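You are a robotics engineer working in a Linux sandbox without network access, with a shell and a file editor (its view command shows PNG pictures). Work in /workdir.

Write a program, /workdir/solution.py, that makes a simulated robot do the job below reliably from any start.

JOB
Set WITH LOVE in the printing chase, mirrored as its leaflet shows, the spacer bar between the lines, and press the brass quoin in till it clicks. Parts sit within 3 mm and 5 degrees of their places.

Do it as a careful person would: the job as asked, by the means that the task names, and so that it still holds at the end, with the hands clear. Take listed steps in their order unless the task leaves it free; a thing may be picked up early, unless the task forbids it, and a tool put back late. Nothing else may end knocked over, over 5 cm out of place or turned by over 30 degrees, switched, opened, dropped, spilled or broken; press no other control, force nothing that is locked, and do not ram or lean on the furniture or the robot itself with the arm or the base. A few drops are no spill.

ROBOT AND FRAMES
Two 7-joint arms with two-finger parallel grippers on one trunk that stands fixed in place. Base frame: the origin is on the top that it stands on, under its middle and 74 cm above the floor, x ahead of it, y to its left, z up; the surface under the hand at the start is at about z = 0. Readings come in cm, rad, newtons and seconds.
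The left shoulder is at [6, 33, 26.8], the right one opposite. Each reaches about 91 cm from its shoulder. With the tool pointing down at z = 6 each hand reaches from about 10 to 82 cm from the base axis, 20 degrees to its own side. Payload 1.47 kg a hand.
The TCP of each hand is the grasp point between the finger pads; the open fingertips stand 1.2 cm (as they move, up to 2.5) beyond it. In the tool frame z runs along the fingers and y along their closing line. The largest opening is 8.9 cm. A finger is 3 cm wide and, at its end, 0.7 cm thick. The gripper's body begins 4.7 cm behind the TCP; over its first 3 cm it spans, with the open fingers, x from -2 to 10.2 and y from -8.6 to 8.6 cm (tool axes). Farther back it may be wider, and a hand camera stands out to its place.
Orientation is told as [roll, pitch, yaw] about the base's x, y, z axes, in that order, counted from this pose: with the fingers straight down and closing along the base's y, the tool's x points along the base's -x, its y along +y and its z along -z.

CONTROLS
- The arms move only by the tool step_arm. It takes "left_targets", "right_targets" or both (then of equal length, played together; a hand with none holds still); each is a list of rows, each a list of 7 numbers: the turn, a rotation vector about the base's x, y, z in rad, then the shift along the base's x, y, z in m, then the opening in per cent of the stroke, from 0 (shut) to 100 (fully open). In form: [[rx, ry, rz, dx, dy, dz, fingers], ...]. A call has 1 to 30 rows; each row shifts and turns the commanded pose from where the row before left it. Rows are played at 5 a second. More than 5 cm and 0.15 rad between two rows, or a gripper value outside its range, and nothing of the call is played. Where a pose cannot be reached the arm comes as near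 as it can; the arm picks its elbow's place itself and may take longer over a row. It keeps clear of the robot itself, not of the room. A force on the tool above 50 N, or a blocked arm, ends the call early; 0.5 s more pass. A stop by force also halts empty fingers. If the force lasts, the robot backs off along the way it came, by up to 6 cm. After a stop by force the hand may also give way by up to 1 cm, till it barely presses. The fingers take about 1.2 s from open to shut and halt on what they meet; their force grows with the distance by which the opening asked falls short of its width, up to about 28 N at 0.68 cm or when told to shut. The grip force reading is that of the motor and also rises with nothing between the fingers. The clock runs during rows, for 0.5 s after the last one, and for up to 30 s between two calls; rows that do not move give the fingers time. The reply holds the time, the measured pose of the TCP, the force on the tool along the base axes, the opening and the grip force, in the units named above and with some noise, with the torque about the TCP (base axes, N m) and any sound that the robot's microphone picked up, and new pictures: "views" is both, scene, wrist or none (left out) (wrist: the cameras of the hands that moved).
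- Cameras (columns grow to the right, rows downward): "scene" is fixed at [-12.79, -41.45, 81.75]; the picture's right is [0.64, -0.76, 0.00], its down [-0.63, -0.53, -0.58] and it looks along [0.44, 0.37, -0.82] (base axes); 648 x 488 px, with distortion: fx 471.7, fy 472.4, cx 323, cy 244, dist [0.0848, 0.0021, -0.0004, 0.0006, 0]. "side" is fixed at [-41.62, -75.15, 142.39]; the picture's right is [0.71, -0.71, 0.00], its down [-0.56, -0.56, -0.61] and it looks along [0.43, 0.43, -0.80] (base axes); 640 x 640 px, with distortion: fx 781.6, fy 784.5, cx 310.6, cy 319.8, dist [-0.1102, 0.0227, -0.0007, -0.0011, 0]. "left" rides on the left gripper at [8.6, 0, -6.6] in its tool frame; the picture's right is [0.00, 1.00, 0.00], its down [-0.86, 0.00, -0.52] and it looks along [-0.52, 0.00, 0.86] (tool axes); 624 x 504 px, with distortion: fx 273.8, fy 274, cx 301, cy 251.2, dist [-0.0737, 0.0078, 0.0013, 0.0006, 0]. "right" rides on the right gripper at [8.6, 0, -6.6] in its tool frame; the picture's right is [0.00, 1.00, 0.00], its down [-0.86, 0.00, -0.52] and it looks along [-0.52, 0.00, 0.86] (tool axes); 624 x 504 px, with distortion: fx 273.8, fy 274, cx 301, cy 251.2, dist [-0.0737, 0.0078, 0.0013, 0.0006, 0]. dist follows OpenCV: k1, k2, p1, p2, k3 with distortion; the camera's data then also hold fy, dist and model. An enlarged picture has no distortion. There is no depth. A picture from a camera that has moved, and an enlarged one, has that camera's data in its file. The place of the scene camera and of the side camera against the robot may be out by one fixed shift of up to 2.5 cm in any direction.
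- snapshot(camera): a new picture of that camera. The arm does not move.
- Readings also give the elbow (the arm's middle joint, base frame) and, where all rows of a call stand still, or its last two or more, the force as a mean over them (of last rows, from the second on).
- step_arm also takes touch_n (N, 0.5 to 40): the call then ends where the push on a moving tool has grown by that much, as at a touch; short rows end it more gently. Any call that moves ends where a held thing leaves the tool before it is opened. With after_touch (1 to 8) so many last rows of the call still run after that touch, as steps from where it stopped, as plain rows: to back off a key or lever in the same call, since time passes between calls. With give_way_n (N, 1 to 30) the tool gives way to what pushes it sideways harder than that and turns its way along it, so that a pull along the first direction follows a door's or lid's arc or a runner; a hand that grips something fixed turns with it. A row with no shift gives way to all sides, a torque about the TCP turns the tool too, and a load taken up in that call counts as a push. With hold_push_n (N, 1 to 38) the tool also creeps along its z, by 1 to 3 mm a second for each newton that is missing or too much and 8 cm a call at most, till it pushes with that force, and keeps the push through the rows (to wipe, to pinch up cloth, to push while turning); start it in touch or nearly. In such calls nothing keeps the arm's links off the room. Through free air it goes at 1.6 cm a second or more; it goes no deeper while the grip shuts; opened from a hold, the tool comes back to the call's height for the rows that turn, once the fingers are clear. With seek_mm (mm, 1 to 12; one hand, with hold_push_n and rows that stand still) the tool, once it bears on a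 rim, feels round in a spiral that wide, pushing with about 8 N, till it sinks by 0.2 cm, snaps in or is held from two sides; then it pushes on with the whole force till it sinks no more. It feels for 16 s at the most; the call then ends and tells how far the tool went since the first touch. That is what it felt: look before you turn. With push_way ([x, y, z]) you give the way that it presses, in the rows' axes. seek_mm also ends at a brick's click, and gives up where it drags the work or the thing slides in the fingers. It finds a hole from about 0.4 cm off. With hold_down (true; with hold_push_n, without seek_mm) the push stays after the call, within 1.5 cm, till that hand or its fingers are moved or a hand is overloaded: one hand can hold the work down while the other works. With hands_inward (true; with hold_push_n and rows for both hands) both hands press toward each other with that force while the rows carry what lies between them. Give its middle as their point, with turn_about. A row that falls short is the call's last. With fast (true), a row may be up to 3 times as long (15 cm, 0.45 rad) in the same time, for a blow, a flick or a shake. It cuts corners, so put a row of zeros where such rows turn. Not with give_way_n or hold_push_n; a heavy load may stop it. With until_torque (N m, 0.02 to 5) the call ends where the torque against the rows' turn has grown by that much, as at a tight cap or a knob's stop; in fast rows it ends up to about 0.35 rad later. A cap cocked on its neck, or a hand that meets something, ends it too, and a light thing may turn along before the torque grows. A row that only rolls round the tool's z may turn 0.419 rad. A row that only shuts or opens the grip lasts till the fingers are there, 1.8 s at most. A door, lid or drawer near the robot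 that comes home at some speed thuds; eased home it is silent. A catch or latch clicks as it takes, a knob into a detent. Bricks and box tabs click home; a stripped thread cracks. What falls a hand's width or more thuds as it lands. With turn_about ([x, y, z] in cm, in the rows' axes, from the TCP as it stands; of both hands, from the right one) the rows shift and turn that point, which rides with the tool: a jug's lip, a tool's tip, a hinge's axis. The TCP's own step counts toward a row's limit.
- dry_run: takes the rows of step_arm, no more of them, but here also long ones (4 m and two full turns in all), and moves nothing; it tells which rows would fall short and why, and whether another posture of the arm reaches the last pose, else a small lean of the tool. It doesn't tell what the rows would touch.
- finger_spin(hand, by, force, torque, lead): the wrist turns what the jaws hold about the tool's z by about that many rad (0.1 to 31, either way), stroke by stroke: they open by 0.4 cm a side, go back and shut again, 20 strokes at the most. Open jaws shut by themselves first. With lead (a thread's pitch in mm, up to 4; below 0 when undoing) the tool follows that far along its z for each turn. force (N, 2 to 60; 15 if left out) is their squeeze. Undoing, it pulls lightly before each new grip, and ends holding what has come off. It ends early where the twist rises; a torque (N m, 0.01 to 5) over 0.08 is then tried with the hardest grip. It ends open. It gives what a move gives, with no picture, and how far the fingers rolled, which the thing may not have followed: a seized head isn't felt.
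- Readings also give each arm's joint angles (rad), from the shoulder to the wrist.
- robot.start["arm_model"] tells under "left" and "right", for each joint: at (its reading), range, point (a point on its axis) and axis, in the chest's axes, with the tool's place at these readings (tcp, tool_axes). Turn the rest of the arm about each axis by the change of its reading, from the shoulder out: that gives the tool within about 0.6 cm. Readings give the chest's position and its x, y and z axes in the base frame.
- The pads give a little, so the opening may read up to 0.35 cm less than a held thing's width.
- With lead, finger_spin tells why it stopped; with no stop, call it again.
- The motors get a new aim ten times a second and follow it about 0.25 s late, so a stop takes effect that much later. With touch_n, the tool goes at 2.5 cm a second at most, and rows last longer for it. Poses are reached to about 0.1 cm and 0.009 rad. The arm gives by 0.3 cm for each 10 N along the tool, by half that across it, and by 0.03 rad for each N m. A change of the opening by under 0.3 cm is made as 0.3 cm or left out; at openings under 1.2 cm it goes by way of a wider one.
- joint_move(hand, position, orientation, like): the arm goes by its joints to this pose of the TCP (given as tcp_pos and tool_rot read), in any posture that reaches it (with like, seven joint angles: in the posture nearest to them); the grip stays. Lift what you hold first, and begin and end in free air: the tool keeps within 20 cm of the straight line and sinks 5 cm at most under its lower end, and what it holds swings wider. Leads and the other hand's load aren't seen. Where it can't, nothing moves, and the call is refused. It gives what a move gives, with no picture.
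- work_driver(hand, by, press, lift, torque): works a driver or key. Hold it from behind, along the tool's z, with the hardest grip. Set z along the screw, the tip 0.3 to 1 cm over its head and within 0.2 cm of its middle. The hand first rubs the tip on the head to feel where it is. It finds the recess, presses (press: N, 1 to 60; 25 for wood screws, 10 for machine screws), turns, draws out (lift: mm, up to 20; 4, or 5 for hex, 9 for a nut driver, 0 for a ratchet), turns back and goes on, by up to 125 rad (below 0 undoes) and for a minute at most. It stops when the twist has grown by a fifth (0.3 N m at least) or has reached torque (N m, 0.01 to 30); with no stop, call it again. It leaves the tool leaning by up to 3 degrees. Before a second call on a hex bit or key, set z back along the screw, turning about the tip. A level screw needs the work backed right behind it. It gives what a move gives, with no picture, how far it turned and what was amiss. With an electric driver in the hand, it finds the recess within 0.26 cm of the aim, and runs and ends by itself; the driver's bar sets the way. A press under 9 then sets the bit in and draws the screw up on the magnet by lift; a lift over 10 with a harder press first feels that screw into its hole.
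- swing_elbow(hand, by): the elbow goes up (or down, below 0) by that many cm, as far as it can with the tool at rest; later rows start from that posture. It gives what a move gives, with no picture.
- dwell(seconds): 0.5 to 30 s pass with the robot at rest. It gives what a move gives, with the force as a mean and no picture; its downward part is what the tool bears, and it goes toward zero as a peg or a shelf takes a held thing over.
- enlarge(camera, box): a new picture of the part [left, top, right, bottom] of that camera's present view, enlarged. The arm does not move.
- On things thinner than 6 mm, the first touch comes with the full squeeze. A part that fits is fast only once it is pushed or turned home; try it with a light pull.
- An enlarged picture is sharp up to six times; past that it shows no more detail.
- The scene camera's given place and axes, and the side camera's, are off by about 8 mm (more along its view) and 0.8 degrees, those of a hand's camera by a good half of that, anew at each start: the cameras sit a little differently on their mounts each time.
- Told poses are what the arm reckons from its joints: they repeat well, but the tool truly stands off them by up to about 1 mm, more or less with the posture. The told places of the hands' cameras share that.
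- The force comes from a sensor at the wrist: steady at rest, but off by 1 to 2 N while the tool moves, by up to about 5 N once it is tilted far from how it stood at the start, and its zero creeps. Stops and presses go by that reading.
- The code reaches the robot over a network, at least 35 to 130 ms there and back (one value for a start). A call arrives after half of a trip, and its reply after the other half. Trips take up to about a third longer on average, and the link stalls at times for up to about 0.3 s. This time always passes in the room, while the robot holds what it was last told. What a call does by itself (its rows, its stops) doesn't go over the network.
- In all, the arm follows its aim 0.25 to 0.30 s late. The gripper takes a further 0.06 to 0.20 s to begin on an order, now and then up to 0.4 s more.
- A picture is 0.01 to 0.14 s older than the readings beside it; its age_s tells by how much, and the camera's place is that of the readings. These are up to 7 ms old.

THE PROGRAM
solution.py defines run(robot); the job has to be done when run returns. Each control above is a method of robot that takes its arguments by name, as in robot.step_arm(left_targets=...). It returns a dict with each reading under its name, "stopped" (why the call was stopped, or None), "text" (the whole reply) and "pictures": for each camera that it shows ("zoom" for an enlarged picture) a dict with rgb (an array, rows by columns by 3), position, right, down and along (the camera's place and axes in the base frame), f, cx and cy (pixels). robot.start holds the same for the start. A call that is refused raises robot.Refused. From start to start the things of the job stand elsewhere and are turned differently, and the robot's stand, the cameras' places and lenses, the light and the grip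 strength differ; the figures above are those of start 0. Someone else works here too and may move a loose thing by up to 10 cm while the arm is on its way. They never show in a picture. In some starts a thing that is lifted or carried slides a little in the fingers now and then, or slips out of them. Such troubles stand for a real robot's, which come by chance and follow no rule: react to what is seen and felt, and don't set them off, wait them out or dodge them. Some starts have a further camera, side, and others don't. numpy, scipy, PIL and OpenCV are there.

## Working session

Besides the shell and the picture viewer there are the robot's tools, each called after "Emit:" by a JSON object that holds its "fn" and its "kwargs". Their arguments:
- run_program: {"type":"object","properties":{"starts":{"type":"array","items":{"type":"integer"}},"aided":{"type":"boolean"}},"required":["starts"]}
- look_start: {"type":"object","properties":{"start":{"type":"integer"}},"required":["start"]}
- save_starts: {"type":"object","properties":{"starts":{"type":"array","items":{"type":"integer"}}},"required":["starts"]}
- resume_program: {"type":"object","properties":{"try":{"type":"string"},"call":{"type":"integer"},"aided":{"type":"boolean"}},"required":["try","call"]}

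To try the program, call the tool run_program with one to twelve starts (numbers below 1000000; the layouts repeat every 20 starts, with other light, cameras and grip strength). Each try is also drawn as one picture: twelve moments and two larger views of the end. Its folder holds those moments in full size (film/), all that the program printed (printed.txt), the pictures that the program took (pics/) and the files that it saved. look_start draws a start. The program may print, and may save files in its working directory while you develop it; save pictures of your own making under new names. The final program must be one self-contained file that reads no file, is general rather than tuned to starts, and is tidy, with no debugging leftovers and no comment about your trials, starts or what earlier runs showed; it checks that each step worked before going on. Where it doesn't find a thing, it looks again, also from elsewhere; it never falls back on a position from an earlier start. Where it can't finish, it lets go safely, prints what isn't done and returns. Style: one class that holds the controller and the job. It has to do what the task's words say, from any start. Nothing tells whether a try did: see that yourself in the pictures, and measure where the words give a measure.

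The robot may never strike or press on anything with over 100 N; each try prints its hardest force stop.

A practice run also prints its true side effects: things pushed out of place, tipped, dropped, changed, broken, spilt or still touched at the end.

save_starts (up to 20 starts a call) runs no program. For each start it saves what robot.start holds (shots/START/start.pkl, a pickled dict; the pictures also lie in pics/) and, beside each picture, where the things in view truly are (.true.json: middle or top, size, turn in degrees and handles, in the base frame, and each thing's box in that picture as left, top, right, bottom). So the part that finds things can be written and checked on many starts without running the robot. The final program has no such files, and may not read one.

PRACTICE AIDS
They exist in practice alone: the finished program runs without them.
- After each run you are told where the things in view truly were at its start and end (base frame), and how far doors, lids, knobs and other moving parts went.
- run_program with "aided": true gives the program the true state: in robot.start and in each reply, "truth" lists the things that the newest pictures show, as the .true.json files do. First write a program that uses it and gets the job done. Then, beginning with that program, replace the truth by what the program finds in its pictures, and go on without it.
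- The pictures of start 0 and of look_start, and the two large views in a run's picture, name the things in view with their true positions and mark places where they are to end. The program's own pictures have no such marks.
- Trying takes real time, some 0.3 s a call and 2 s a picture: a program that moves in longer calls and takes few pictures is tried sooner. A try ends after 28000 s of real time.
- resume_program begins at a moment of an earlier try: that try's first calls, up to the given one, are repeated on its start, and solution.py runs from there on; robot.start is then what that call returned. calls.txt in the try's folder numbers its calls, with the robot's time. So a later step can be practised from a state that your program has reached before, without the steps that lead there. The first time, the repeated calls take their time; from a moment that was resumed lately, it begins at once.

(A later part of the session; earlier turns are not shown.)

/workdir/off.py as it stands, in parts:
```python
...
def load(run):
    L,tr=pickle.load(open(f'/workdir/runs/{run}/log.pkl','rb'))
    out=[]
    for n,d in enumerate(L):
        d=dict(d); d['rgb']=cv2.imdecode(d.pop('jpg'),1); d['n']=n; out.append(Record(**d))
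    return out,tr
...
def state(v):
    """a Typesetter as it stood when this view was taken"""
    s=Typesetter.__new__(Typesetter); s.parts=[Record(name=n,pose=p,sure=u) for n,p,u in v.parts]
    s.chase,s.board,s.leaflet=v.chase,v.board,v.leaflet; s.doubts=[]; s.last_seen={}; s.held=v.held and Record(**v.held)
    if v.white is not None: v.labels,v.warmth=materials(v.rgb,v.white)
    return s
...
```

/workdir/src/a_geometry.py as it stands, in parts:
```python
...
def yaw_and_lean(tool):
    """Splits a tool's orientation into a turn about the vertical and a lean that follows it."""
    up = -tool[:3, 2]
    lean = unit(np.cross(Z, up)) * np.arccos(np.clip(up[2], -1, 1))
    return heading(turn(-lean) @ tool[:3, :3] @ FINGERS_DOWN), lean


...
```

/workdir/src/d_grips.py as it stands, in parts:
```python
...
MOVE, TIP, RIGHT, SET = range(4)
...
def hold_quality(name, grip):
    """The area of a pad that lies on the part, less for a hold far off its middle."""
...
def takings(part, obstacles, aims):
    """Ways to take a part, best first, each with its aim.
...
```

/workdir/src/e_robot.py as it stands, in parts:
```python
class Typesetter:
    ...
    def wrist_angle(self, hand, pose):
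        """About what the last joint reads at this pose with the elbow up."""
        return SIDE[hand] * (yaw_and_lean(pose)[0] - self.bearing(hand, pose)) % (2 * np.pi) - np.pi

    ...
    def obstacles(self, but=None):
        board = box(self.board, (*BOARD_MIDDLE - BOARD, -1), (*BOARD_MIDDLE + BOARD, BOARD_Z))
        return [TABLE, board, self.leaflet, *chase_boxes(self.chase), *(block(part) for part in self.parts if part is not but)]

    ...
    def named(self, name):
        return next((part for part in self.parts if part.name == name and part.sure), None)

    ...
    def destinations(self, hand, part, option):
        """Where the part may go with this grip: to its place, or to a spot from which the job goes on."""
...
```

```bash
cd /workdir; cat > summ.sh <<'EOF'
#!/bin/bash
# summ.sh RUNPREFIX
for d in runs/$1*; do echo "== $d: $(grep -a 'Stopped\|Not set\|is locked\|Traceback' $d/printed.txt | cut -c1-120| tr '\n' ' ') | $(grep -a 'PUSH\|SOUND' $d/printed.txt | awk '{$1="";print}' | sed 's/\[[^]]*\]//g' | tr '\n' ';' | cut -c1-150)"; echo "   adv: $(grep -a ' advance ' $d/printed.txt | awk '{printf "%s ",$3}')  set_in False: $(grep -ac -e '-> False' $d/printed.txt) overlook: $(grep -ac ' overlook' $d/printed.txt) lost: $(grep -ac 'LOST' $d/printed.txt) left: $(grep -ac 'left the tool' $d/printed.txt)"; done
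EOF
chmod +x summ.sh; ./summ.sh 013; sed -n '/advance quoin/,$p' runs/013_start404/printed.txt | cut -c1-175 | grep -v "move True" | head -70
```

```text
== runs/013_start400: WITH LOVE is set and the quoin is locked.  |  PUSH 15   snap;
   adv: W I I T H spacer L L L O V E E E quoin   set_in False: 0 overlook: 2 lost: 3 left: 0
== runs/013_start404: Stopped: too many attempts at quoin. Not set: quoin - the quoin is not locked.  | 
   adv: W I T T T H H spacer L L O O V E quoin quoin quoin quoin quoin quoin quoin quoin quoin   set_in False: 0 overlook: 1 lost: 3 left: 1
== runs/013_start405: WITH LOVE is set and the quoin is locked.  |  PUSH 15   snap;
   adv: W I T H spacer L L O O V E quoin   set_in False: 0 overlook: 2 lost: 1 left: 0
== runs/013_start412: WITH LOVE is set and the quoin is locked.  |  PUSH 15   snap;
   adv: W I T H spacer L L L O V E E quoin   set_in False: 0 overlook: 2 lost: 1 left: 1
== runs/013_start414: WITH LOVE is set and the quoin is locked.  |  PUSH 15   snap;
   adv: W W I T H spacer L L O V E quoin   set_in False: 0 overlook: 2 lost: 2 left: 0
== runs/013_start416: WITH LOVE is set and the quoin is locked.  |  PUSH 15   snap;
   adv: W I T H H spacer L L L O V E W E quoin quoin   set_in False: 0 overlook: 2 lost: 2 left: 1
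 750.4  advance quoin
 750.4   inspect <quoin? [41.68 23.77  1.28] yaw 166.1 tilt 90.0>
 757.5    note #171 <quoin [41.62 23.75  1.28] yaw 15.3 tilt 90.0> share 1.00
 757.5   plan <quoin [41.62 23.75  1.28] yaw 15.3 tilt 90.0> (left, <aim0 open 3.6 gap 0.58 grip [-2.4  0.   0. ]>, [36.94 23.    1.28] yaw 0.0 tilt 90.0)
 782.2   held #174 True (np.True_, array([ 0.02,  0.03,  0.06,  0.07,  0.06, -2.12])) open 2.0
 782.2   set_aside left [36.94 23.    1.28] yaw 0.0 tilt 90.0
 790.8    held #175 True (np.True_, array([ 0.02, -0.33, -0.09, -0.15, -0.03,  1.61])) open 2.0
 796.0    move False stopped in row 12 (left hand at [-20.53   6.99   3.73] miss [ 0.03 -0.01  0.23 -0.11 -0.    0.06] F [0.8, 0.2, 0.8] open 2.0
 797.3    let_go left
 802.0  advance quoin
 802.0   park left
 808.9   park right
 808.9   plan <quoin [36.97 23.02  1.28] yaw -80.2 tilt 90.0> (left, <aim0 open 3.6 gap 0.58 grip [-2.4  0.   0. ]>, [36.94 23.    1.28] yaw 0.0 tilt 90.0)
 830.5   held #180 True (np.True_, array([ 0.07,  0.03, -0.02, -0.27, -0.03,  0.38])) open 2.0
 830.5   set_aside left [36.94 23.    1.28] yaw 0.0 tilt 90.0
 833.2    held #181 True (np.True_, array([ 0.05, -0.06,  0.01,  0.02, -0.01,  0.36])) open 2.0
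 838.3    move False stopped in row 12 (left hand at [-20.25   7.03   3.77] miss [ 0.03  0.    0.35  0.11  0.11 -0.06] F [0.2, 0.5, 1.5] open 2.0
 839.6    let_go left
 844.3  advance quoin
 844.3   park left
 851.3   park right
 851.3   plan <quoin [37.04 23.04  1.28] yaw -61.0 tilt 90.0> (left, <aim0 open 3.6 gap 0.58 grip [-2.4  0.   0. ]>, [36.94 23.    1.28] yaw 0.0 tilt 90.0)
 872.5   held #186 True (np.True_, array([ 0.03, -0.02, -0.03, -0.21, -0.04,  0.49])) open 2.0
 872.5   set_aside left [36.94 23.    1.28] yaw 0.0 tilt 90.0
 875.0    held #187 True (np.True_, array([ 0.05, -0.03,  0.02, -0.04,  0.01,  0.34])) open 2.0
 880.2    move False stopped in row 12 (left hand at [-20.36   7.     3.82] miss [ 0.09 -0.03  0.37  0.06  0.    0.  ] F [0.0, 0.3, 1.1] open 2.0
 881.5    let_go left
 886.2  advance quoin
 886.2   park left
 893.0   park right
 893.0   plan <quoin [36.97 23.05  1.28] yaw -60.6 tilt 90.0> (left, <aim0 open 3.6 gap 0.58 grip [-2.4  0.   0. ]>, [36.94 23.    1.28] yaw 0.0 tilt 90.0)
 914.1   held #192 True (np.True_, array([ 0.02,  0.06, -0.06, -0.16, -0.  ,  0.65])) open 2.0
 914.1   set_aside left [36.94 23.    1.28] yaw 0.0 tilt 90.0
 916.8    held #193 True (np.True_, array([ 0.03, -0.01,  0.04, -0.08,  0.04,  0.18])) open 2.0
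 921.9    move False stopped in row 12 (left hand at [-20.18   6.96   3.82] miss [ 0.05 -0.05  0.33  0.06  0.    0.  ] F [0.3, 0.3, 1.7] open 2.0
 923.2    let_go left
 928.0  advance quoin
 928.0   park left
 936.1   park right
 936.1   plan <quoin [36.92 23.    1.28] yaw -132.5 tilt 90.0> (left, <aim0 open 3.6 gap 0.58 grip [-2.4  0.   0. ]>, [36.94 23.    1.28] yaw 0.0 tilt 90.0)
 957.2   held #198 True (np.True_, array([ 0.06, -0.  , -0.02, -0.19, -0.01,  0.26])) open 2.0
 957.2   set_aside left [36.94 23.    1.28] yaw 0.0 tilt 90.0
 959.7    held #199 True (np.True_, array([ 0.05, -0.  , -0.02, -0.11, -0.01,  0.47])) open 2.0
 964.7    move False stopped in row 12 (left hand at [-20.24   7.     3.8 ] miss [ 0.08 -0.07  0.36  0.11  0.   -0.06] F [0.2, 0.3, 1.2] open 2.0
 966.0    let_go left
 971.1  advance quoin
 971.1   park left
 977.5   park right
 977.5   plan <quoin [36.97 22.95  1.28] yaw -122.0 tilt 90.0> (left, <aim0 open 3.6 gap 0.58 grip [-2.4  0.   0. ]>, [36.94 23.    1.28] yaw 0.0 tilt 90.0)
 995.8   held #204 True (np.True_, array([ 0.14,  0.02, -0.02, -0.31, -0.02,  0.39])) open 2.0
 995.8   set_aside left [36.94 23.    1.28] yaw 0.0 tilt 90.0
 998.3    held #205 True (np.True_, array([ 0.03, -0.03,  0.  , -0.04,  0.01,  0.28])) open 2.0
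1003.4    move False stopped in row 12 (left hand at [-20.23   7.     3.72] miss [ 0.05 -0.03  0.35  0.11  0.    0.  ] F [0.0, 0.1, 1.7] open 2.0
1004.7    let_go left
1009.4  advance quoin
1009.4   park left
1016.1   park right
1016.1   plan <quoin [36.99 22.98  1.28] yaw -90.0 tilt 90.0> (left, <aim0 open 3.6 gap 0.58 grip [-2.4  0.   0. ]>, [36.94 23.    1.28] yaw 0.0 tilt 90.0)
1034.9   held #210 True (np.True_, array([ 0.11, -0.05, -0.04, -0.17, -0.05,  0.6 ])) open 2.0
1034.9   set_aside left [36.94 23.    1.28] yaw 0.0 tilt 90.0
1037.4    held #211 True (np.True_, array([ 0.03,  0.01,  0.02, -0.08,  0.02,  0.05])) open 2.0
1042.5    move False stopped in row 12 (left hand at [-20.29   7.     3.7 ] miss [ 0.06 -0.04  0.3   0.    0.    0.  ] F [-0.2, 0.2, 1.1] open 2.0
1043.8    let_go left
1048.5  advance quoin
1048.5   park left
1055.0   park right
1055.0   plan <quoin [36.99 22.98  1.28] yaw -91.4 tilt 90.0> (left, <aim0 open 3.6 gap 0.58 grip [-2.4  0.   0. ]>, [36.94 23.    1.28] yaw 0.0 tilt 90.0)
1073.7   held #216 True (np.True_, array([ 0.07, -0.05, -0.01, -0.36, -0.03,  1.06])) open 2.0
1073.7   set_aside left [36.94 23.    1.28] yaw 0.0 tilt 90.0
1076.2    held #217 True (np.True_, array([-0.04,  0.04, -0.02,  0.06, -0.05, -0.11])) open 2.0
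```

View /workdir/runs/013_start405/film.png

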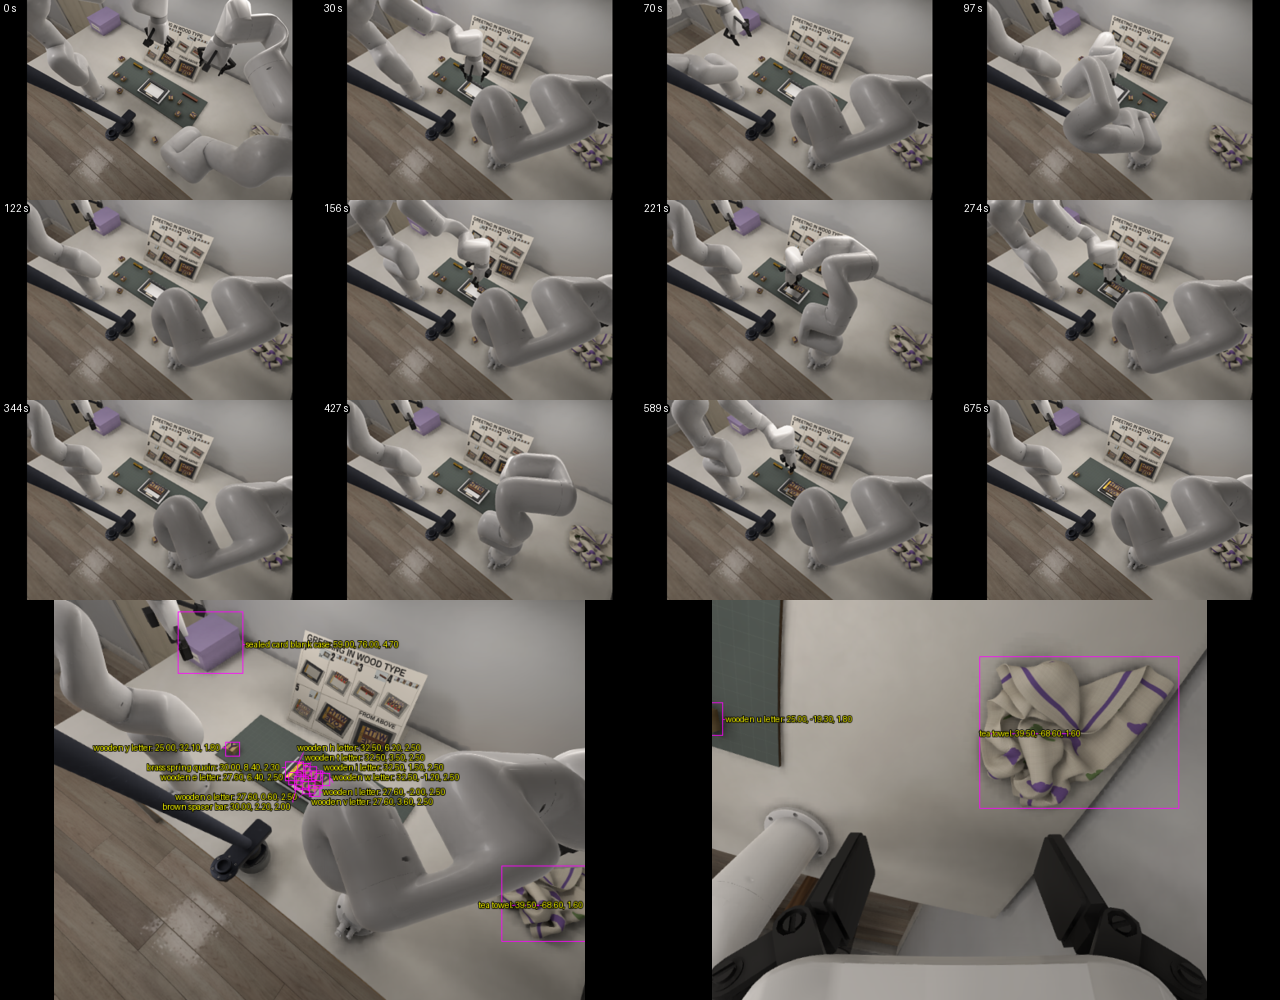

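```bash
cd /workdir; cat > t14.py <<'EOF'
exec(open('/workdir/off.py').read())
L,_=load('013_start404')
for n in (172,178):
    v=L[n]; s=state(v); s.shoulder={'left':np.array([6,33,26.8]),'right':np.array([6,-33,26.8])}
    part=s.named('quoin'); print(n,v.by,part.pose)
    obs=s.obstacles(part)
    for o in takings(part,obs,(SET,RIGHT)):
        tool=part.pose@o.grip; y,l=yaw_and_lean(tool)
        print(o.aim,'gap %.2f'%o.gap,'open',o.opening,'yaw %.2f lean'%y,l,o.grip[:3,3],o.setting,'q %.2f'%hold_quality('quoin',o.grip),'wrist %.2f'%s.wrist_angle('left',tool),len(list(islice(s.destinations('left',part,o),3))) if o.gap>0.1 else '')
EOF
python t14.py
```

```text
172 ['recheck'] [[ 0.    -0.276  0.961 41.621]
 [ 0.     0.961  0.276 23.747]
 [-1.    -0.     0.     1.28 ]
 [ 0.     0.     0.     1.   ]]
2 gap -0.52 open 8.89 yaw -2.86 lean [-0.116  0.404  0.   ] [-1.544  0.     1.292] [-0. -0.  1.] q 0.52 wrist 0.52 
2 gap -0.52 open 8.89 yaw -2.86 lean [-0.116  0.404  0.   ] [-1.768  0.     0.79 ] [-0. -0.  1.] q 0.51 wrist 0.52 
2 gap -0.52 open 8.89 yaw -2.86 lean [-0.116  0.404  0.   ] [-1.442  0.     1.52 ] [-0. -0.  1.] q 0.50 wrist 0.51 
2 gap -0.52 open 8.89 yaw -2.86 lean [-0.116  0.404  0.   ] [-1.279  0.     1.885] [-0. -0.  1.] q 0.44 wrist 0.51 
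2 gap -0.55 open 8.89 yaw -2.86 lean [-0.116  0.404  0.   ] [-1.586  0.     0.708] [-0. -0.  1.] q 0.93 wrist 0.52 
2 gap -0.55 open 8.89 yaw -2.86 lean [-0.116  0.404  0.   ] [-1.097  0.     1.804] [-0. -0.  1.] q 0.68 wrist 0.51 
2 gap -0.55 open 8.89 yaw -2.86 lean [-0.116  0.404  0.   ] [-1.362  0.     1.21 ] [-0. -0.  1.] q 0.91 wrist 0.52 
2 gap -0.55 open 8.89 yaw -2.86 lean [-0.116  0.404  0.   ] [-1.26   0.     1.439] [-0. -0.  1.] q 0.83 wrist 0.52 
2 gap -0.58 open 8.89 yaw -2.86 lean [-0.116  0.404  0.   ] [-1.031  0.     1.337] [-0. -0.  1.] q 1.30 wrist 0.52 
2 gap -0.58 open 8.89 yaw -2.86 lean [-0.116  0.404  0.   ] [-1.133  0.     1.108] [-0. -0.  1.] q 1.43 wrist 0.52 
2 gap -0.58 open 8.89 yaw -2.86 lean [-0.116  0.404  0.   ] [-1.358  0.     0.606] [-0. -0.  1.] q 1.51 wrist 0.53 
2 gap -0.59 open 8.89 yaw -2.86 lean [-0.116  0.404  0.   ] [-0.868  0.     1.702] [-0. -0.  1.] q 1.02 wrist 0.51 
2 gap -0.62 open 8.89 yaw -2.86 lean [-0.116  0.404  0.   ] [-1.084  0.     0.484] [-0. -0.  1.] q 2.16 wrist 0.53 
2 gap -0.62 open 8.89 yaw -2.86 lean [-0.116  0.404  0.   ] [-0.859  0.     0.986] [-0. -0.  1.] q 2.08 wrist 0.52 
2 gap -0.70 open 8.89 yaw -2.86 lean [-0.116  0.404  0.   ] [-0.757  0.     1.214] [-0. -0.  1.] q 1.86 wrist 0.52 
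2 gap -0.79 open 8.89 yaw -2.86 lean [-0.116  0.404  0.   ] [-1.993  0.     0.288] [-0. -0.  1.] q 0.52 wrist 0.53 
2 gap -0.87 open 8.89 yaw -2.86 lean [-0.116  0.404  0.   ] [-0.594  0.     1.58 ] [-0. -0.  1.] q 1.43 wrist 0.51 
2 gap -0.87 open 8.89 yaw -2.86 lean [-0.116  0.404  0.   ] [-1.81   0.     0.206] [-0. -0.  1.] q 0.92 wrist 0.53 
2 gap -0.97 open 8.89 yaw -2.86 lean [-0.116  0.404  0.   ] [-1.582  0.     0.104] [-0. -0.  1.] q 1.47 wrist 0.53 
2 gap -1.01 open 8.89 yaw -2.86 lean [-0.116  0.404  0.   ] [-2.095  0.     0.059] [-0. -0.  1.] q 0.46 wrist 0.53 
2 gap -1.09 open 8.89 yaw -2.86 lean [-0.116  0.404  0.   ] [-1.308  0.    -0.018] [-0. -0.  1.] q 2.08 wrist 0.53 
2 gap -1.10 open 8.89 yaw -2.86 lean [-0.116  0.404  0.   ] [-1.912  0.    -0.022] [-0. -0.  1.] q 0.83 wrist 0.53 
2 gap -1.20 open 8.89 yaw -2.86 lean [-0.116  0.404  0.   ] [-1.684  0.    -0.124] [-0. -0.  1.] q 1.31 wrist 0.54 
2 gap -1.32 open 8.89 yaw -2.86 lean [-0.116  0.404  0.   ] [-1.41   0.    -0.247] [-0. -0.  1.] q 1.84 wrist 0.54 
2 gap -1.46 open 8.89 yaw -2.86 lean [-0.116  0.404  0.   ] [-2.075  0.    -0.388] [-0. -0.  1.] q 0.53 wrist 0.54 
2 gap -1.56 open 8.89 yaw -2.86 lean [-0.116  0.404  0.   ] [-1.847  0.    -0.489] [-0. -0.  1.] q 0.88 wrist 0.54 
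2 gap -1.69 open 8.89 yaw -2.86 lean [-0.116  0.404  0.   ] [-1.573  0.    -0.612] [-0. -0.  1.] q 1.26 wrist 0.54 
2 gap -3.68 open 8.89 yaw 0.28 lean [-0.318  1.105  0.   ] [-0.061  0.     2.095] [0. 0. 1.] q 0.68 wrist -2.63 
2 gap -3.68 open 8.89 yaw 0.28 lean [-0.318  1.105  0.   ] [-0.289  0.     1.993] [0. 0. 1.] q 0.68 wrist -2.63 
2 gap -3.68 open 8.89 yaw 0.28 lean [-0.318  1.105  0.   ] [-1.521  0.     1.441] [0. 0. 1.] q 0.60 wrist -2.63 
2 gap -3.68 open 8.89 yaw 0.28 lean [-0.318  1.105  0.   ] [0.304 0.    2.258] [0. 0. 1.] q 0.60 wrist -2.64 
2 gap -3.68 open 8.89 yaw 0.28 lean [-0.318  1.105  0.   ] [-0.791  0.     1.768] [0. 0. 1.] q 0.68 wrist -2.63 
2 gap -3.68 open 8.89 yaw 0.28 lean [-0.318  1.105  0.   ] [-1.293  0.     1.543] [0. 0. 1.] q 0.67 wrist -2.63 
2 gap -3.68 open 8.89 yaw 0.28 lean [-0.318  1.105  0.   ] [-1.886  0.     1.278] [0. 0. 1.] q 0.43 wrist -2.62 
2 gap -3.70 open 8.89 yaw 0.28 lean [-0.318  1.105  0.   ] [-1.703  0.     0.867] [0. 0. 1.] q 0.89 wrist -2.62 
2 gap -3.70 open 8.89 yaw 0.28 lean [-0.318  1.105  0.   ] [-1.805  0.     1.095] [0. 0. 1.] q 0.62 wrist -2.62 
2 gap -3.70 open 8.89 yaw 0.28 lean [-0.318  1.105  0.   ] [-1.58   0.     0.593] [0. 0. 1.] q 1.27 wrist -2.62 
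2 gap -3.71 open 8.89 yaw 0.28 lean [-0.318  1.105  0.   ] [-0.709  0.     1.585] [0. 0. 1.] q 0.98 wrist -2.63 
2 gap -3.71 open 8.89 yaw 0.28 lean [-0.318  1.105  0.   ] [-0.207  0.     1.81 ] [0. 0. 1.] q 0.97 wrist -2.63 
2 gap -3.71 open 8.89 yaw 0.28 lean [-0.318  1.105  0.   ] [0.386 0.    2.075] [0. 0. 1.] q 0.82 wrist -2.63 
2 gap -3.71 open 8.89 yaw 0.28 lean [-0.318  1.105  0.   ] [0.021 0.    1.912] [0. 0. 1.] q 0.98 wrist -2.63 
2 gap -3.71 open 8.89 yaw 0.28 lean [-0.318  1.105  0.   ] [-1.211  0.     1.361] [0. 0. 1.] q 0.97 wrist -2.63 
2 gap -3.71 open 8.89 yaw 0.28 lean [-0.318  1.105  0.   ] [-1.44   0.     1.259] [0. 0. 1.] q 0.87 wrist -2.62 
2 gap -3.75 open 8.89 yaw 0.28 lean [-0.318  1.105  0.   ] [-1.338  0.     1.03 ] [0. 0. 1.] q 1.25 wrist -2.62 
2 gap -3.75 open 8.89 yaw 0.28 lean [-0.318  1.105  0.   ] [-0.607  0.     1.357] [0. 0. 1.] q 1.38 wrist -2.63 
2 gap -3.75 open 8.89 yaw 0.28 lean [-0.318  1.105  0.   ] [0.488 0.    1.847] [0. 0. 1.] q 1.10 wrist -2.63 
2 gap -3.75 open 8.89 yaw 0.28 lean [-0.318  1.105  0.   ] [-0.105  0.     1.582] [0. 0. 1.] q 1.38 wrist -2.63 
2 gap -3.75 open 8.89 yaw 0.28 lean [-0.318  1.105  0.   ] [-1.109  0.     1.132] [0. 0. 1.] q 1.38 wrist -2.62 
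2 gap -3.75 open 8.89 yaw 0.28 lean [-0.318  1.105  0.   ] [0.123 0.    1.684] [0. 0. 1.] q 1.37 wrist -2.63 
2 gap -3.79 open 8.89 yaw 0.28 lean [-0.318  1.105  0.   ] [-1.215  0.     0.756] [0. 0. 1.] q 1.75 wrist -2.62 
2 gap -3.80 open 8.89 yaw 0.28 lean [-0.318  1.105  0.   ] [0.245 0.    1.41 ] [0. 0. 1.] q 1.82 wrist -2.63 
2 gap -3.80 open 8.89 yaw 0.28 lean [-0.318  1.105  0.   ] [0.611 0.    1.573] [0. 0. 1.] q 1.41 wrist -2.63 
2 gap -3.80 open 8.89 yaw 0.28 lean [-0.318  1.105  0.   ] [-0.485  0.     1.083] [0. 0. 1.] q 1.89 wrist -2.62 
2 gap -3.80 open 8.89 yaw 0.28 lean [-0.318  1.105  0.   ] [0.017 0.    1.308] [0. 0. 1.] q 1.89 wrist -2.62 
2 gap -3.80 open 8.89 yaw 0.28 lean [-0.318  1.105  0.   ] [-0.987  0.     0.859] [0. 0. 1.] q 1.89 wrist -2.62 
178 ['recheck'] [[ 0.    -0.002 -1.    36.972]
 [-0.    -1.     0.002 23.016]
 [-1.     0.    -0.     1.28 ]
 [ 0.     0.     0.     1.   ]]
2 gap 0.20 open 8.89 yaw 3.14 lean [-0.002 -1.15   0.   ] [-1.886  0.     1.278] [0. 0. 1.] q 0.43 wrist 0.32 3
2 gap 0.11 open 8.89 yaw 3.14 lean [-0.002 -1.15   0.   ] [-1.521  0.     1.441] [0. 0. 1.] q 0.60 wrist 0.32 3
2 gap 0.08 open 8.89 yaw -0.00 lean [-0.001 -0.42   0.   ] [-1.544  0.     1.292] [-0. -0.  1.] q 0.52 wrist -2.82 
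2 gap 0.03 open 8.89 yaw 3.14 lean [-0.002 -1.15   0.   ] [-1.44   0.     1.259] [0. 0. 1.] q 0.87 wrist 0.32 
2 gap 0.01 open 8.89 yaw 3.14 lean [-0.002 -1.15   0.   ] [-1.805  0.     1.095] [0. 0. 1.] q 0.62 wrist 0.32 
2 gap -0.02 open 8.89 yaw -0.00 lean [-0.001 -0.42   0.   ] [-1.442  0.     1.52 ] [-0. -0.  1.] q 0.50 wrist -2.82 
2 gap -0.07 open 8.89 yaw 3.14 lean [-0.002 -1.15   0.   ] [-1.338  0.     1.03 ] [0. 0. 1.] q 1.25 wrist 0.32 
2 gap -0.10 open 8.89 yaw -0.00 lean [-0.001 -0.42   0.   ] [-1.362  0.     1.21 ] [-0. -0.  1.] q 0.91 wrist -2.82 
2 gap -0.12 open 8.89 yaw 3.14 lean [-0.002 -1.15   0.   ] [-1.293  0.     1.543] [0. 0. 1.] q 0.67 wrist 0.33 
2 gap -0.18 open 8.89 yaw -0.00 lean [-0.001 -0.42   0.   ] [-1.279  0.     1.885] [-0. -0.  1.] q 0.44 wrist -2.81 
2 gap -0.20 open 8.89 yaw 3.14 lean [-0.002 -1.15   0.   ] [-1.211  0.     1.361] [0. 0. 1.] q 0.97 wrist 0.32 
2 gap -0.20 open 8.89 yaw -0.00 lean [-0.001 -0.42   0.   ] [-1.26   0.     1.439] [-0. -0.  1.] q 0.83 wrist -2.82 
2 gap -0.21 open 8.89 yaw 3.14 lean [-0.002 -1.15   0.   ] [-1.703  0.     0.867] [0. 0. 1.] q 0.89 wrist 0.32 
2 gap -0.28 open 8.89 yaw -0.00 lean [-0.001 -0.42   0.   ] [-1.768  0.     0.79 ] [-0. -0.  1.] q 0.51 wrist -2.82 
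2 gap -0.30 open 8.89 yaw 3.14 lean [-0.002 -1.15   0.   ] [-1.109  0.     1.132] [0. 0. 1.] q 1.38 wrist 0.32 
2 gap -0.33 open 8.89 yaw 3.14 lean [-0.002 -1.15   0.   ] [-1.215  0.     0.756] [0. 0. 1.] q 1.75 wrist 0.32 
2 gap -0.33 open 8.89 yaw -0.00 lean [-0.001 -0.42   0.   ] [-1.133  0.     1.108] [-0. -0.  1.] q 1.43 wrist -2.82 
2 gap -0.36 open 8.89 yaw -0.00 lean [-0.001 -0.42   0.   ] [-1.097  0.     1.804] [-0. -0.  1.] q 0.68 wrist -2.81 
2 gap -0.37 open 8.89 yaw -0.00 lean [-0.001 -0.42   0.   ] [-1.586  0.     0.708] [-0. -0.  1.] q 0.93 wrist -2.82 
2 gap -0.42 open 8.89 yaw 3.14 lean [-0.002 -1.15   0.   ] [-0.987  0.     0.859] [0. 0. 1.] q 1.89 wrist 0.32 
2 gap -0.43 open 8.89 yaw -0.00 lean [-0.001 -0.42   0.   ] [-1.031  0.     1.337] [-0. -0.  1.] q 1.30 wrist -2.82 
2 gap -0.47 open 8.89 yaw -0.00 lean [-0.001 -0.42   0.   ] [-1.358  0.     0.606] [-0. -0.  1.] q 1.51 wrist -2.83 
2 gap -0.49 open 8.89 yaw 3.14 lean [-0.002 -1.15   0.   ] [-1.58   0.     0.593] [0. 0. 1.] q 1.27 wrist 0.32 
2 gap -0.59 open 8.89 yaw -0.00 lean [-0.001 -0.42   0.   ] [-1.084  0.     0.484] [-0. -0.  1.] q 2.16 wrist -2.83 
2 gap -0.59 open 8.89 yaw -0.00 lean [-0.001 -0.42   0.   ] [-0.868  0.     1.702] [-0. -0.  1.] q 1.02 wrist -2.81 
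2 gap -0.60 open 8.89 yaw -0.00 lean [-0.001 -0.42   0.   ] [-0.859  0.     0.986] [-0. -0.  1.] q 2.08 wrist -2.82 
2 gap -0.62 open 8.89 yaw 3.14 lean [-0.002 -1.15   0.   ] [-0.791  0.     1.768] [0. 0. 1.] q 0.68 wrist 0.33 
2 gap -0.70 open 8.89 yaw 3.14 lean [-0.002 -1.15   0.   ] [-0.709  0.     1.585] [0. 0. 1.] q 0.98 wrist 0.33 
2 gap -0.70 open 8.89 yaw -0.00 lean [-0.001 -0.42   0.   ] [-0.757  0.     1.214] [-0. -0.  1.] q 1.86 wrist -2.82 
2 gap -0.79 open 8.89 yaw -0.00 lean [-0.001 -0.42   0.   ] [-1.993  0.     0.288] [-0. -0.  1.] q 0.52 wrist -2.83 
2 gap -0.80 open 8.89 yaw 3.14 lean [-0.002 -1.15   0.   ] [-0.607  0.     1.357] [0. 0. 1.] q 1.38 wrist 0.32 
2 gap -0.87 open 8.89 yaw -0.00 lean [-0.001 -0.42   0.   ] [-0.594  0.     1.58 ] [-0. -0.  1.] q 1.43 wrist -2.82 
2 gap -0.87 open 8.89 yaw -0.00 lean [-0.001 -0.42   0.   ] [-1.81   0.     0.206] [-0. -0.  1.] q 0.92 wrist -2.83 
2 gap -0.92 open 8.89 yaw 3.14 lean [-0.002 -1.15   0.   ] [-0.485  0.     1.083] [0. 0. 1.] q 1.89 wrist 0.32 
2 gap -0.97 open 8.89 yaw -0.00 lean [-0.001 -0.42   0.   ] [-1.582  0.     0.104] [-0. -0.  1.] q 1.47 wrist -2.83 
2 gap -1.01 open 8.89 yaw -0.00 lean [-0.001 -0.42   0.   ] [-2.095  0.     0.059] [-0. -0.  1.] q 0.46 wrist -2.83 
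2 gap -1.09 open 8.89 yaw -0.00 lean [-0.001 -0.42   0.   ] [-1.308  0.    -0.018] [-0. -0.  1.] q 2.08 wrist -2.83 
2 gap -1.10 open 8.89 yaw -0.00 lean [-0.001 -0.42   0.   ] [-1.912  0.    -0.022] [-0. -0.  1.] q 0.83 wrist -2.83 
2 gap -1.12 open 8.89 yaw 3.14 lean [-0.002 -1.15   0.   ] [-0.289  0.     1.993] [0. 0. 1.] q 0.68 wrist 0.33 
2 gap -1.20 open 8.89 yaw -0.00 lean [-0.001 -0.42   0.   ] [-1.684  0.    -0.124] [-0. -0.  1.] q 1.31 wrist -2.83 
2 gap -1.20 open 8.89 yaw 3.14 lean [-0.002 -1.15   0.   ] [-0.207  0.     1.81 ] [0. 0. 1.] q 0.97 wrist 0.33 
2 gap -1.30 open 8.89 yaw 3.14 lean [-0.002 -1.15   0.   ] [-0.105  0.     1.582] [0. 0. 1.] q 1.38 wrist 0.33 
2 gap -1.32 open 8.89 yaw -0.00 lean [-0.001 -0.42   0.   ] [-1.41   0.    -0.247] [-0. -0.  1.] q 1.84 wrist -2.83 
2 gap -1.35 open 8.89 yaw 3.14 lean [-0.002 -1.15   0.   ] [-0.061  0.     2.095] [0. 0. 1.] q 0.68 wrist 0.33 
2 gap -1.43 open 8.89 yaw 3.14 lean [-0.002 -1.15   0.   ] [0.017 0.    1.308] [0. 0. 1.] q 1.89 wrist 0.32 
2 gap -1.43 open 8.89 yaw 3.14 lean [-0.002 -1.15   0.   ] [0.021 0.    1.912] [0. 0. 1.] q 0.98 wrist 0.33 
2 gap -1.46 open 8.89 yaw -0.00 lean [-0.001 -0.42   0.   ] [-2.075  0.    -0.388] [-0. -0.  1.] q 0.53 wrist -2.84 
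2 gap -1.53 open 8.89 yaw 3.14 lean [-0.002 -1.15   0.   ] [0.123 0.    1.684] [0. 0. 1.] q 1.37 wrist 0.33 
2 gap -1.56 open 8.89 yaw -0.00 lean [-0.001 -0.42   0.   ] [-1.847  0.    -0.489] [-0. -0.  1.] q 0.88 wrist -2.84 
2 gap -1.65 open 8.89 yaw 3.14 lean [-0.002 -1.15   0.   ] [0.245 0.    1.41 ] [0. 0. 1.] q 1.82 wrist 0.32 
2 gap -1.69 open 8.89 yaw -0.00 lean [-0.001 -0.42   0.   ] [-1.573  0.    -0.612] [-0. -0.  1.] q 1.26 wrist -2.84 
2 gap -1.71 open 8.89 yaw 3.14 lean [-0.002 -1.15   0.   ] [0.304 0.    2.258] [0. 0. 1.] q 0.60 wrist 0.33 
2 gap -1.80 open 8.89 yaw 3.14 lean [-0.002 -1.15   0.   ] [0.386 0.    2.075] [0. 0. 1.] q 0.82 wrist 0.33 
2 gap -1.90 open 8.89 yaw 3.14 lean [-0.002 -1.15   0.   ] [0.488 0.    1.847] [0. 0. 1.] q 1.10 wrist 0.33 
2 gap -2.02 open 8.89 yaw 3.14 lean [-0.002 -1.15   0.   ] [0.611 0.    1.573] [0. 0. 1.] q 1.41 wrist 0.33 
```

```bash
cd /workdir; cat > ev.sh <<'EOF'
#!/bin/bash
# ev.sh RUN FROM TO : events between two times
awk -v a=$2 -v b=$3 '$1+0>=a && $1+0<=b' runs/$1/printed.txt | grep -av "move True\| park \|let_go\|-> True" | sed 's/np.True_/T/; s/np.False_/F/; s/array//; s/stopped in row/row/; s/  */ /g' | cut -c1-${4:-150}
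EOF
chmod +x ev.sh; grep -a " advance " runs/013_start416/printed.txt | tr -s ' ' | tr '\n' ';'; echo; ./ev.sh 013_start416 600 775 | head -70
```

```text
 121.2 advance W; 170.1 advance I; 214.7 advance T; 264.0 advance H; 310.9 advance H; 352.1 advance spacer; 415.2 advance L; 436.8 advance L; 482.6 advance L; 518.3 advance O; 567.1 advance V; 614.7 advance E; 633.0 advance W; 652.5 advance E; 690.2 advance quoin; 708.8 advance quoin;
 600.7 move False row 9 (right hand at [-1.66 -2.71 6.91] miss [-0.05 0.07 0.2 0.06 0.06 0.05] F [0.3, -0.1, 1.0] open 3.04
 614.7 chase #137 True [25.05 8. 0. ] yaw -90.1 tilt 0.3
 614.7 recheck #138 spacer off [0.02 0.19 0. 0.29 0.03 0.14]
 614.7 recheck #139 O off [-0.01 0.01 -0.01 0.29 0.03 0.18]
 614.7 recheck #140 V off [-0.03 0.03 -0.01 0.29 0.03 0.65]
 614.7 advance E
 626.6 plan <E [35.45 4.08 1.76] yaw -113.1 tilt 0.0> (left, <aim3 open 4.8 gap 0.80 grip [-0.59 0. 2.84]>, [22.66 11.42 2.48] yaw -90.1 tilt 0.3)
 633.0 recheck #143 W off [-0.08 -0.28 0.01 0.29 0.03 -0.16]
 633.0 advance W
 633.0 plan <H [27.55 11.29 2.46] yaw 89.8 tilt 0.1> (left, <aim0 open 4.8 gap 0.10 grip [0.8 0. 2.8]>, [24.05 26.05 1.77] yaw 90.0 tilt 0.0)
 652.5 chase #145 True [24.79 8. -0.01] yaw -90.2 tilt 0.3
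 652.5 recheck #146 W off [-0.02 -0.02 0.02 0.3 -0.13 -0.01]
 652.5 recheck #147 I off [-0. -0.02 0.02 0.3 -0.13 -0. ]
 652.5 recheck #148 T off [-0. -0.02 0.01 0.31 -0.01 0.06]
 652.5 recheck #149 H off [-0. -0.02 0.01 0.3 -0.14 -0.02]
 652.5 recheck #150 spacer off [ 0.06 -0.2 0. 0.3 -0.13 0.07]
 652.5 recheck #151 O off [-0.02 -0.03 -0.01 0.3 -0.13 0.85]
 652.5 recheck #152 V off [-0.03 -0.01 -0.01 0.3 -0.13 0.55]
 652.5 advance E
 652.5 plan <E [35.22 4.13 1.76] yaw -113.4 tilt 0.0> (left, <aim3 open 4.8 gap 0.80 grip [-0.59 0. 2.84]>, [22.41 11.42 2.48] yaw -90.2 tilt 0.3)
 658.9 recheck #155 W off [-0.09 -0.01 0.02 0.3 -0.13 -0.04]
 668.2 held #157 True (T, ([0.09, 0.13, 0.01, 0.49, 0.17, 0.47])) open 3.2
 668.2 set_in left [0. 0. 0.] yaw 0.0 tilt 0.0
 671.8 held #158 True (T, ([ 0.08, -0.02, 0. , 0.16, 0.31, 0.12])) open 3.2
 671.8 chase #159 True [24.82 7.97 -0.03] yaw -90.3 tilt 0.4
 676.5 move False row 9 (left hand) at [-4.21 -2.66 6.42] miss [ 0.06 -0.01 0.21 -0. 0. 0.06] F [-0.1, 0.4, 1.3] open 3.2
 690.2 chase #160 True [24.83 7.99 -0.01] yaw -90.2 tilt 0.1
 690.2 recheck #161 V off [-0. 0.01 -0. 0.1 -0.05 0.15]
 690.2 recheck #162 E off [-0.12 0.05 -0.01 0.1 -0.05 0.16]
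 690.2 advance quoin
 690.2 plan <quoin [34.78 29.95 1.6 ] yaw -0.2 tilt 0.0> (left, <aim3 open 8.9 gap 0.52 grip [-1.17 0. 1.84]>, [24.85 13.44 2.29] yaw -90.2 tilt 0.1)
 705.5 held #166 True (T, ([ 0.02, -0.05, 0.02, 0.21, 0.46, 0.05])) open 7.88
 705.5 set_in left [0. 0. 0.] yaw 0.0 tilt 0.0
 708.8 move False row 10 (left hand): the held thing left the tool; the com at [-13.95 1.9 8.58] miss [ 1.97 6.94 1.23 0.03 -0.74 41.16] F [0.0, 0.6, 
 708.8 travel failed left [24.82 14.99 7.35] yaw -90.2 tilt 0.5
 708.8 held #166 False None open 6.88
 708.8 advance quoin
 708.8 survey [27.6 21.1 0. ] 26 16
 712.9 recheck #167 I off [ 0.04 -0.06 0.01 0.1 -0.05 0.07]
 712.9 recheck #168 T off [ 0.05 -0.05 0. 0.1 -0.05 -0.07]
 712.9 recheck #169 H off [ 0.06 -0.06 0. 0.1 -0.05 0.13]
 712.9 recheck #170 spacer off [ 0.08 -0.17 0. 0.1 -0.05 -0.48]
 712.9 recheck #171 V off [ 0.05 -0.04 -0. 0.1 -0.05 0.23]
 712.9 recheck #172 E off [ 0.06 -0.01 -0.01 0.1 -0.05 0.1 ]
 712.9 note #174 <quoin [28.48 24.93 1.6 ] yaw 147.6 tilt 0.0> share 1.00
 712.9 plan <quoin [28.48 24.93 1.6 ] yaw 147.6 tilt 0.0> (left, <aim3 open 8.9 gap 0.52 grip [ 1.17 -0. 1.84]>, [24.85 13.44 2.29] yaw 89.8 tilt 0.1)
 729.6 held #177 True (T, ([ 0.04, -0.04, -0.04, 0.17, 1.25, -0.04])) open 7.88
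 729.6 set_in left [0. 0. 0.] yaw 180.0 tilt 0.0
 733.9 held #178 True (T, ([ 0.15, -0.11, -0.02, -0.02, 1.43, -0.02])) open 7.88
 733.9 chase #179 True [24.8 7.94 -0.01] yaw -90.2 tilt 0.2
 740.1 move False row 9 (left hand) at [-7.21 0.17 5.2 ] miss [ 0.07 -0. 0.23 -0.11 0. 0. ] F [0.2, 0.4, 0.8] open 7.88
 743.0 move False row 4 (left hand) at [-6.71 0.17 5.29] miss [ 0.01 0.15 0.01 -0. 0. 0.11] F [0.0, 1.9, 0.4] open 7.88
 746.2 move False row 6 (left hand) at [-6.81 0.16 4.23] miss [-0.01 0.1 0.16 0. -0. -0.11] F [0.1, 1.3, 1.7] open 7.88
 752.2 chase #180 True [24.78 7.95 -0.04] yaw -90.2 tilt 0.1
 752.2 recheck #181 H off [-0.02 -0. -0. 0.07 -0.12 -0.08]
 752.2 recheck #182 E off [-0.01 0.03 -0.01 0.07 -0.12 -0.02]
 752.2 recheck #183 quoin off [-0.07 0.04 -0.01 0.07 -0.18 -0.29]
 752.2 press_quoin
 758.9 move False row 7 (left hand) at [-6.41 -0.03 5.89] miss [-0.02 -0.05 0.68 0.17 0.05 -0.16] F [0.3, 0.3, 1.6] open 0.0
 758.9 PUSH 15 [24.85, 14.36, 5.74] [-3.8, 4.5, 14.0] snap
 762.9 review left
 762.9 overlook left
 765.3 chase #185 True [24.81 8. -0.02] yaw -90.2 tilt 0.2
 765.3 recheck #186 W off [-0.01 0.01 0.01 0.17 -0.04 0.23]
 765.3 recheck #187 I off [-0. 0.01 0.01 0.17 -0.04 -0.01]
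 765.3 recheck #188 T off [ 0.01 -0.01 0.01 0.17 -0.04 -0.13]
 765.3 recheck #189 H off [-0.02 -0. 0.01 0.17 -0.03 -0.27]
 765.3 recheck #190 spacer off [ 0.05 0.01 0. 0.17 -0.04 -0.15]
 765.3 recheck #191 L off [-0.02 0.01 -0. 0.17 -0.04 0.12]
 765.3 recheck #192 O off [-0. -0.01 -0.01 0.17 -0.04 0.01]
```

```bash
cd /workdir; grep -a -B3 "left the tool" runs/0{09,10,11,13}*/printed.txt | grep -a "left the tool\|held #" | sed 's/np.True_/T/; s/printed.txt//; s/  */ /g; s/; the com//' | cut -c1-190; for r in 400 404 412; do grep -a " advance " runs/013_start$r/printed.txt | tr -s ' ' | sed 's/advance//' | tr '\n' ';' | cut -c1-260; echo; done
```

```text
runs/009_start7/- 137.4 held #44 True (T, array([-0.04, 0.1 , -0.1 , -0.25, 0.01, -0.12])) open 3.19
runs/009_start7/: 140.4 move False stopped in row 9 (left hand): the held thing left the toolm at [-23.38 3.46 8.67] miss [ 1.19 27.15 0.57 0.37 0.07 156.99] F [0.0, 0.2, -0.1] open 2.21
runs/011_start7/- 142.7 held #44 True (T, array([ 0.02, 0.08, 0.04, -0.28, -0.06, -0.28])) open 3.19
runs/011_start7/: 145.9 move False stopped in row 9 (left hand): the held thing left the toolm at [-22.8 3.34 8.56] miss [ 1.1 26.62 0.32 0.64 -0.64 153. ] F [0.2, 0.1, 0.0] open 2.21
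runs/011_start7/- 802.0 held #199 True (T, array([-0.17, -0.09, -0.12, 0.18, -7.32, -0.21])) open 7.88
runs/011_start7/: 809.0 move False stopped in row 28 (left hand): the held thing left the tool at [-20.59 6.84 8.63] miss [-0.09 0.07 1.14 -0.25 -0.08 -0.01] F [0.2, 0.0, 0.4] open 6.88
runs/013_start404/- 359.1 held #89 True (T, array([ 0.02, -0.06, -0.03, 0. , 0.07, 0.1 ])) open 3.2
runs/013_start404/: 364.0 move False stopped in row 17 (left hand): the held thing left the tool at [-14.6 2.66 8.68] miss [ 0.47 10.42 0.49 0.08 -0.09 47.31] F [0.1, 0.7, -0.2] open 2.24
runs/013_start412/- 426.3 held #105 True (T, array([-0.06, -0.08, 0.01, 0.23, -0.61, -0.22])) open 3.2
runs/013_start412/: 431.2 move False stopped in row 19 (right hand): the held thing left the tool; the co at [ 9.27 -0.91 8.61] miss [ 1.91 -4.69 0.11 0.4 -0.45 -49.02] F [0.3, 0.5, -0.4] op
runs/013_start416/- 705.5 held #166 True (T, array([ 0.02, -0.05, 0.02, 0.21, 0.46, 0.05])) open 7.88
runs/013_start416/: 708.8 move False stopped in row 10 (left hand): the held thing left the tool at [-13.95 1.9 8.58] miss [ 1.97 6.94 1.23 0.03 -0.74 41.16] F [0.0, 0.6, 0.7] open 6.88
 119.0  W; 160.3  I; 174.8  I; 225.5  T; 263.6  H; 307.8  spacer; 363.0  L; 390.0  L; 435.3  L; 471.9  O; 507.4  V; 543.7  E; 568.5  E; 605.4  E; 648.3  quoin;

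 121.6  W; 168.9  I; 239.1  T; 252.8  T; 297.2  T; 335.1  H; 364.0  H; 409.9  spacer; 470.9  L; 524.7  L; 565.4  O; 607.6  O; 648.4  V; 702.2  E; 750.4  quoin; 802.0  quoin; 844.3  quoin; 886.2  quoin; 928.0  quoin; 971.1  quoin;1009.4  quoin;1048.5  quoin;108

 122.7  W; 174.8  I; 219.9  T; 259.1  H; 308.8  spacer; 363.5  L; 408.3  L; 431.2  L; 476.2  O; 526.4  V; 571.8  E; 611.7  E; 657.1  quoin;
```

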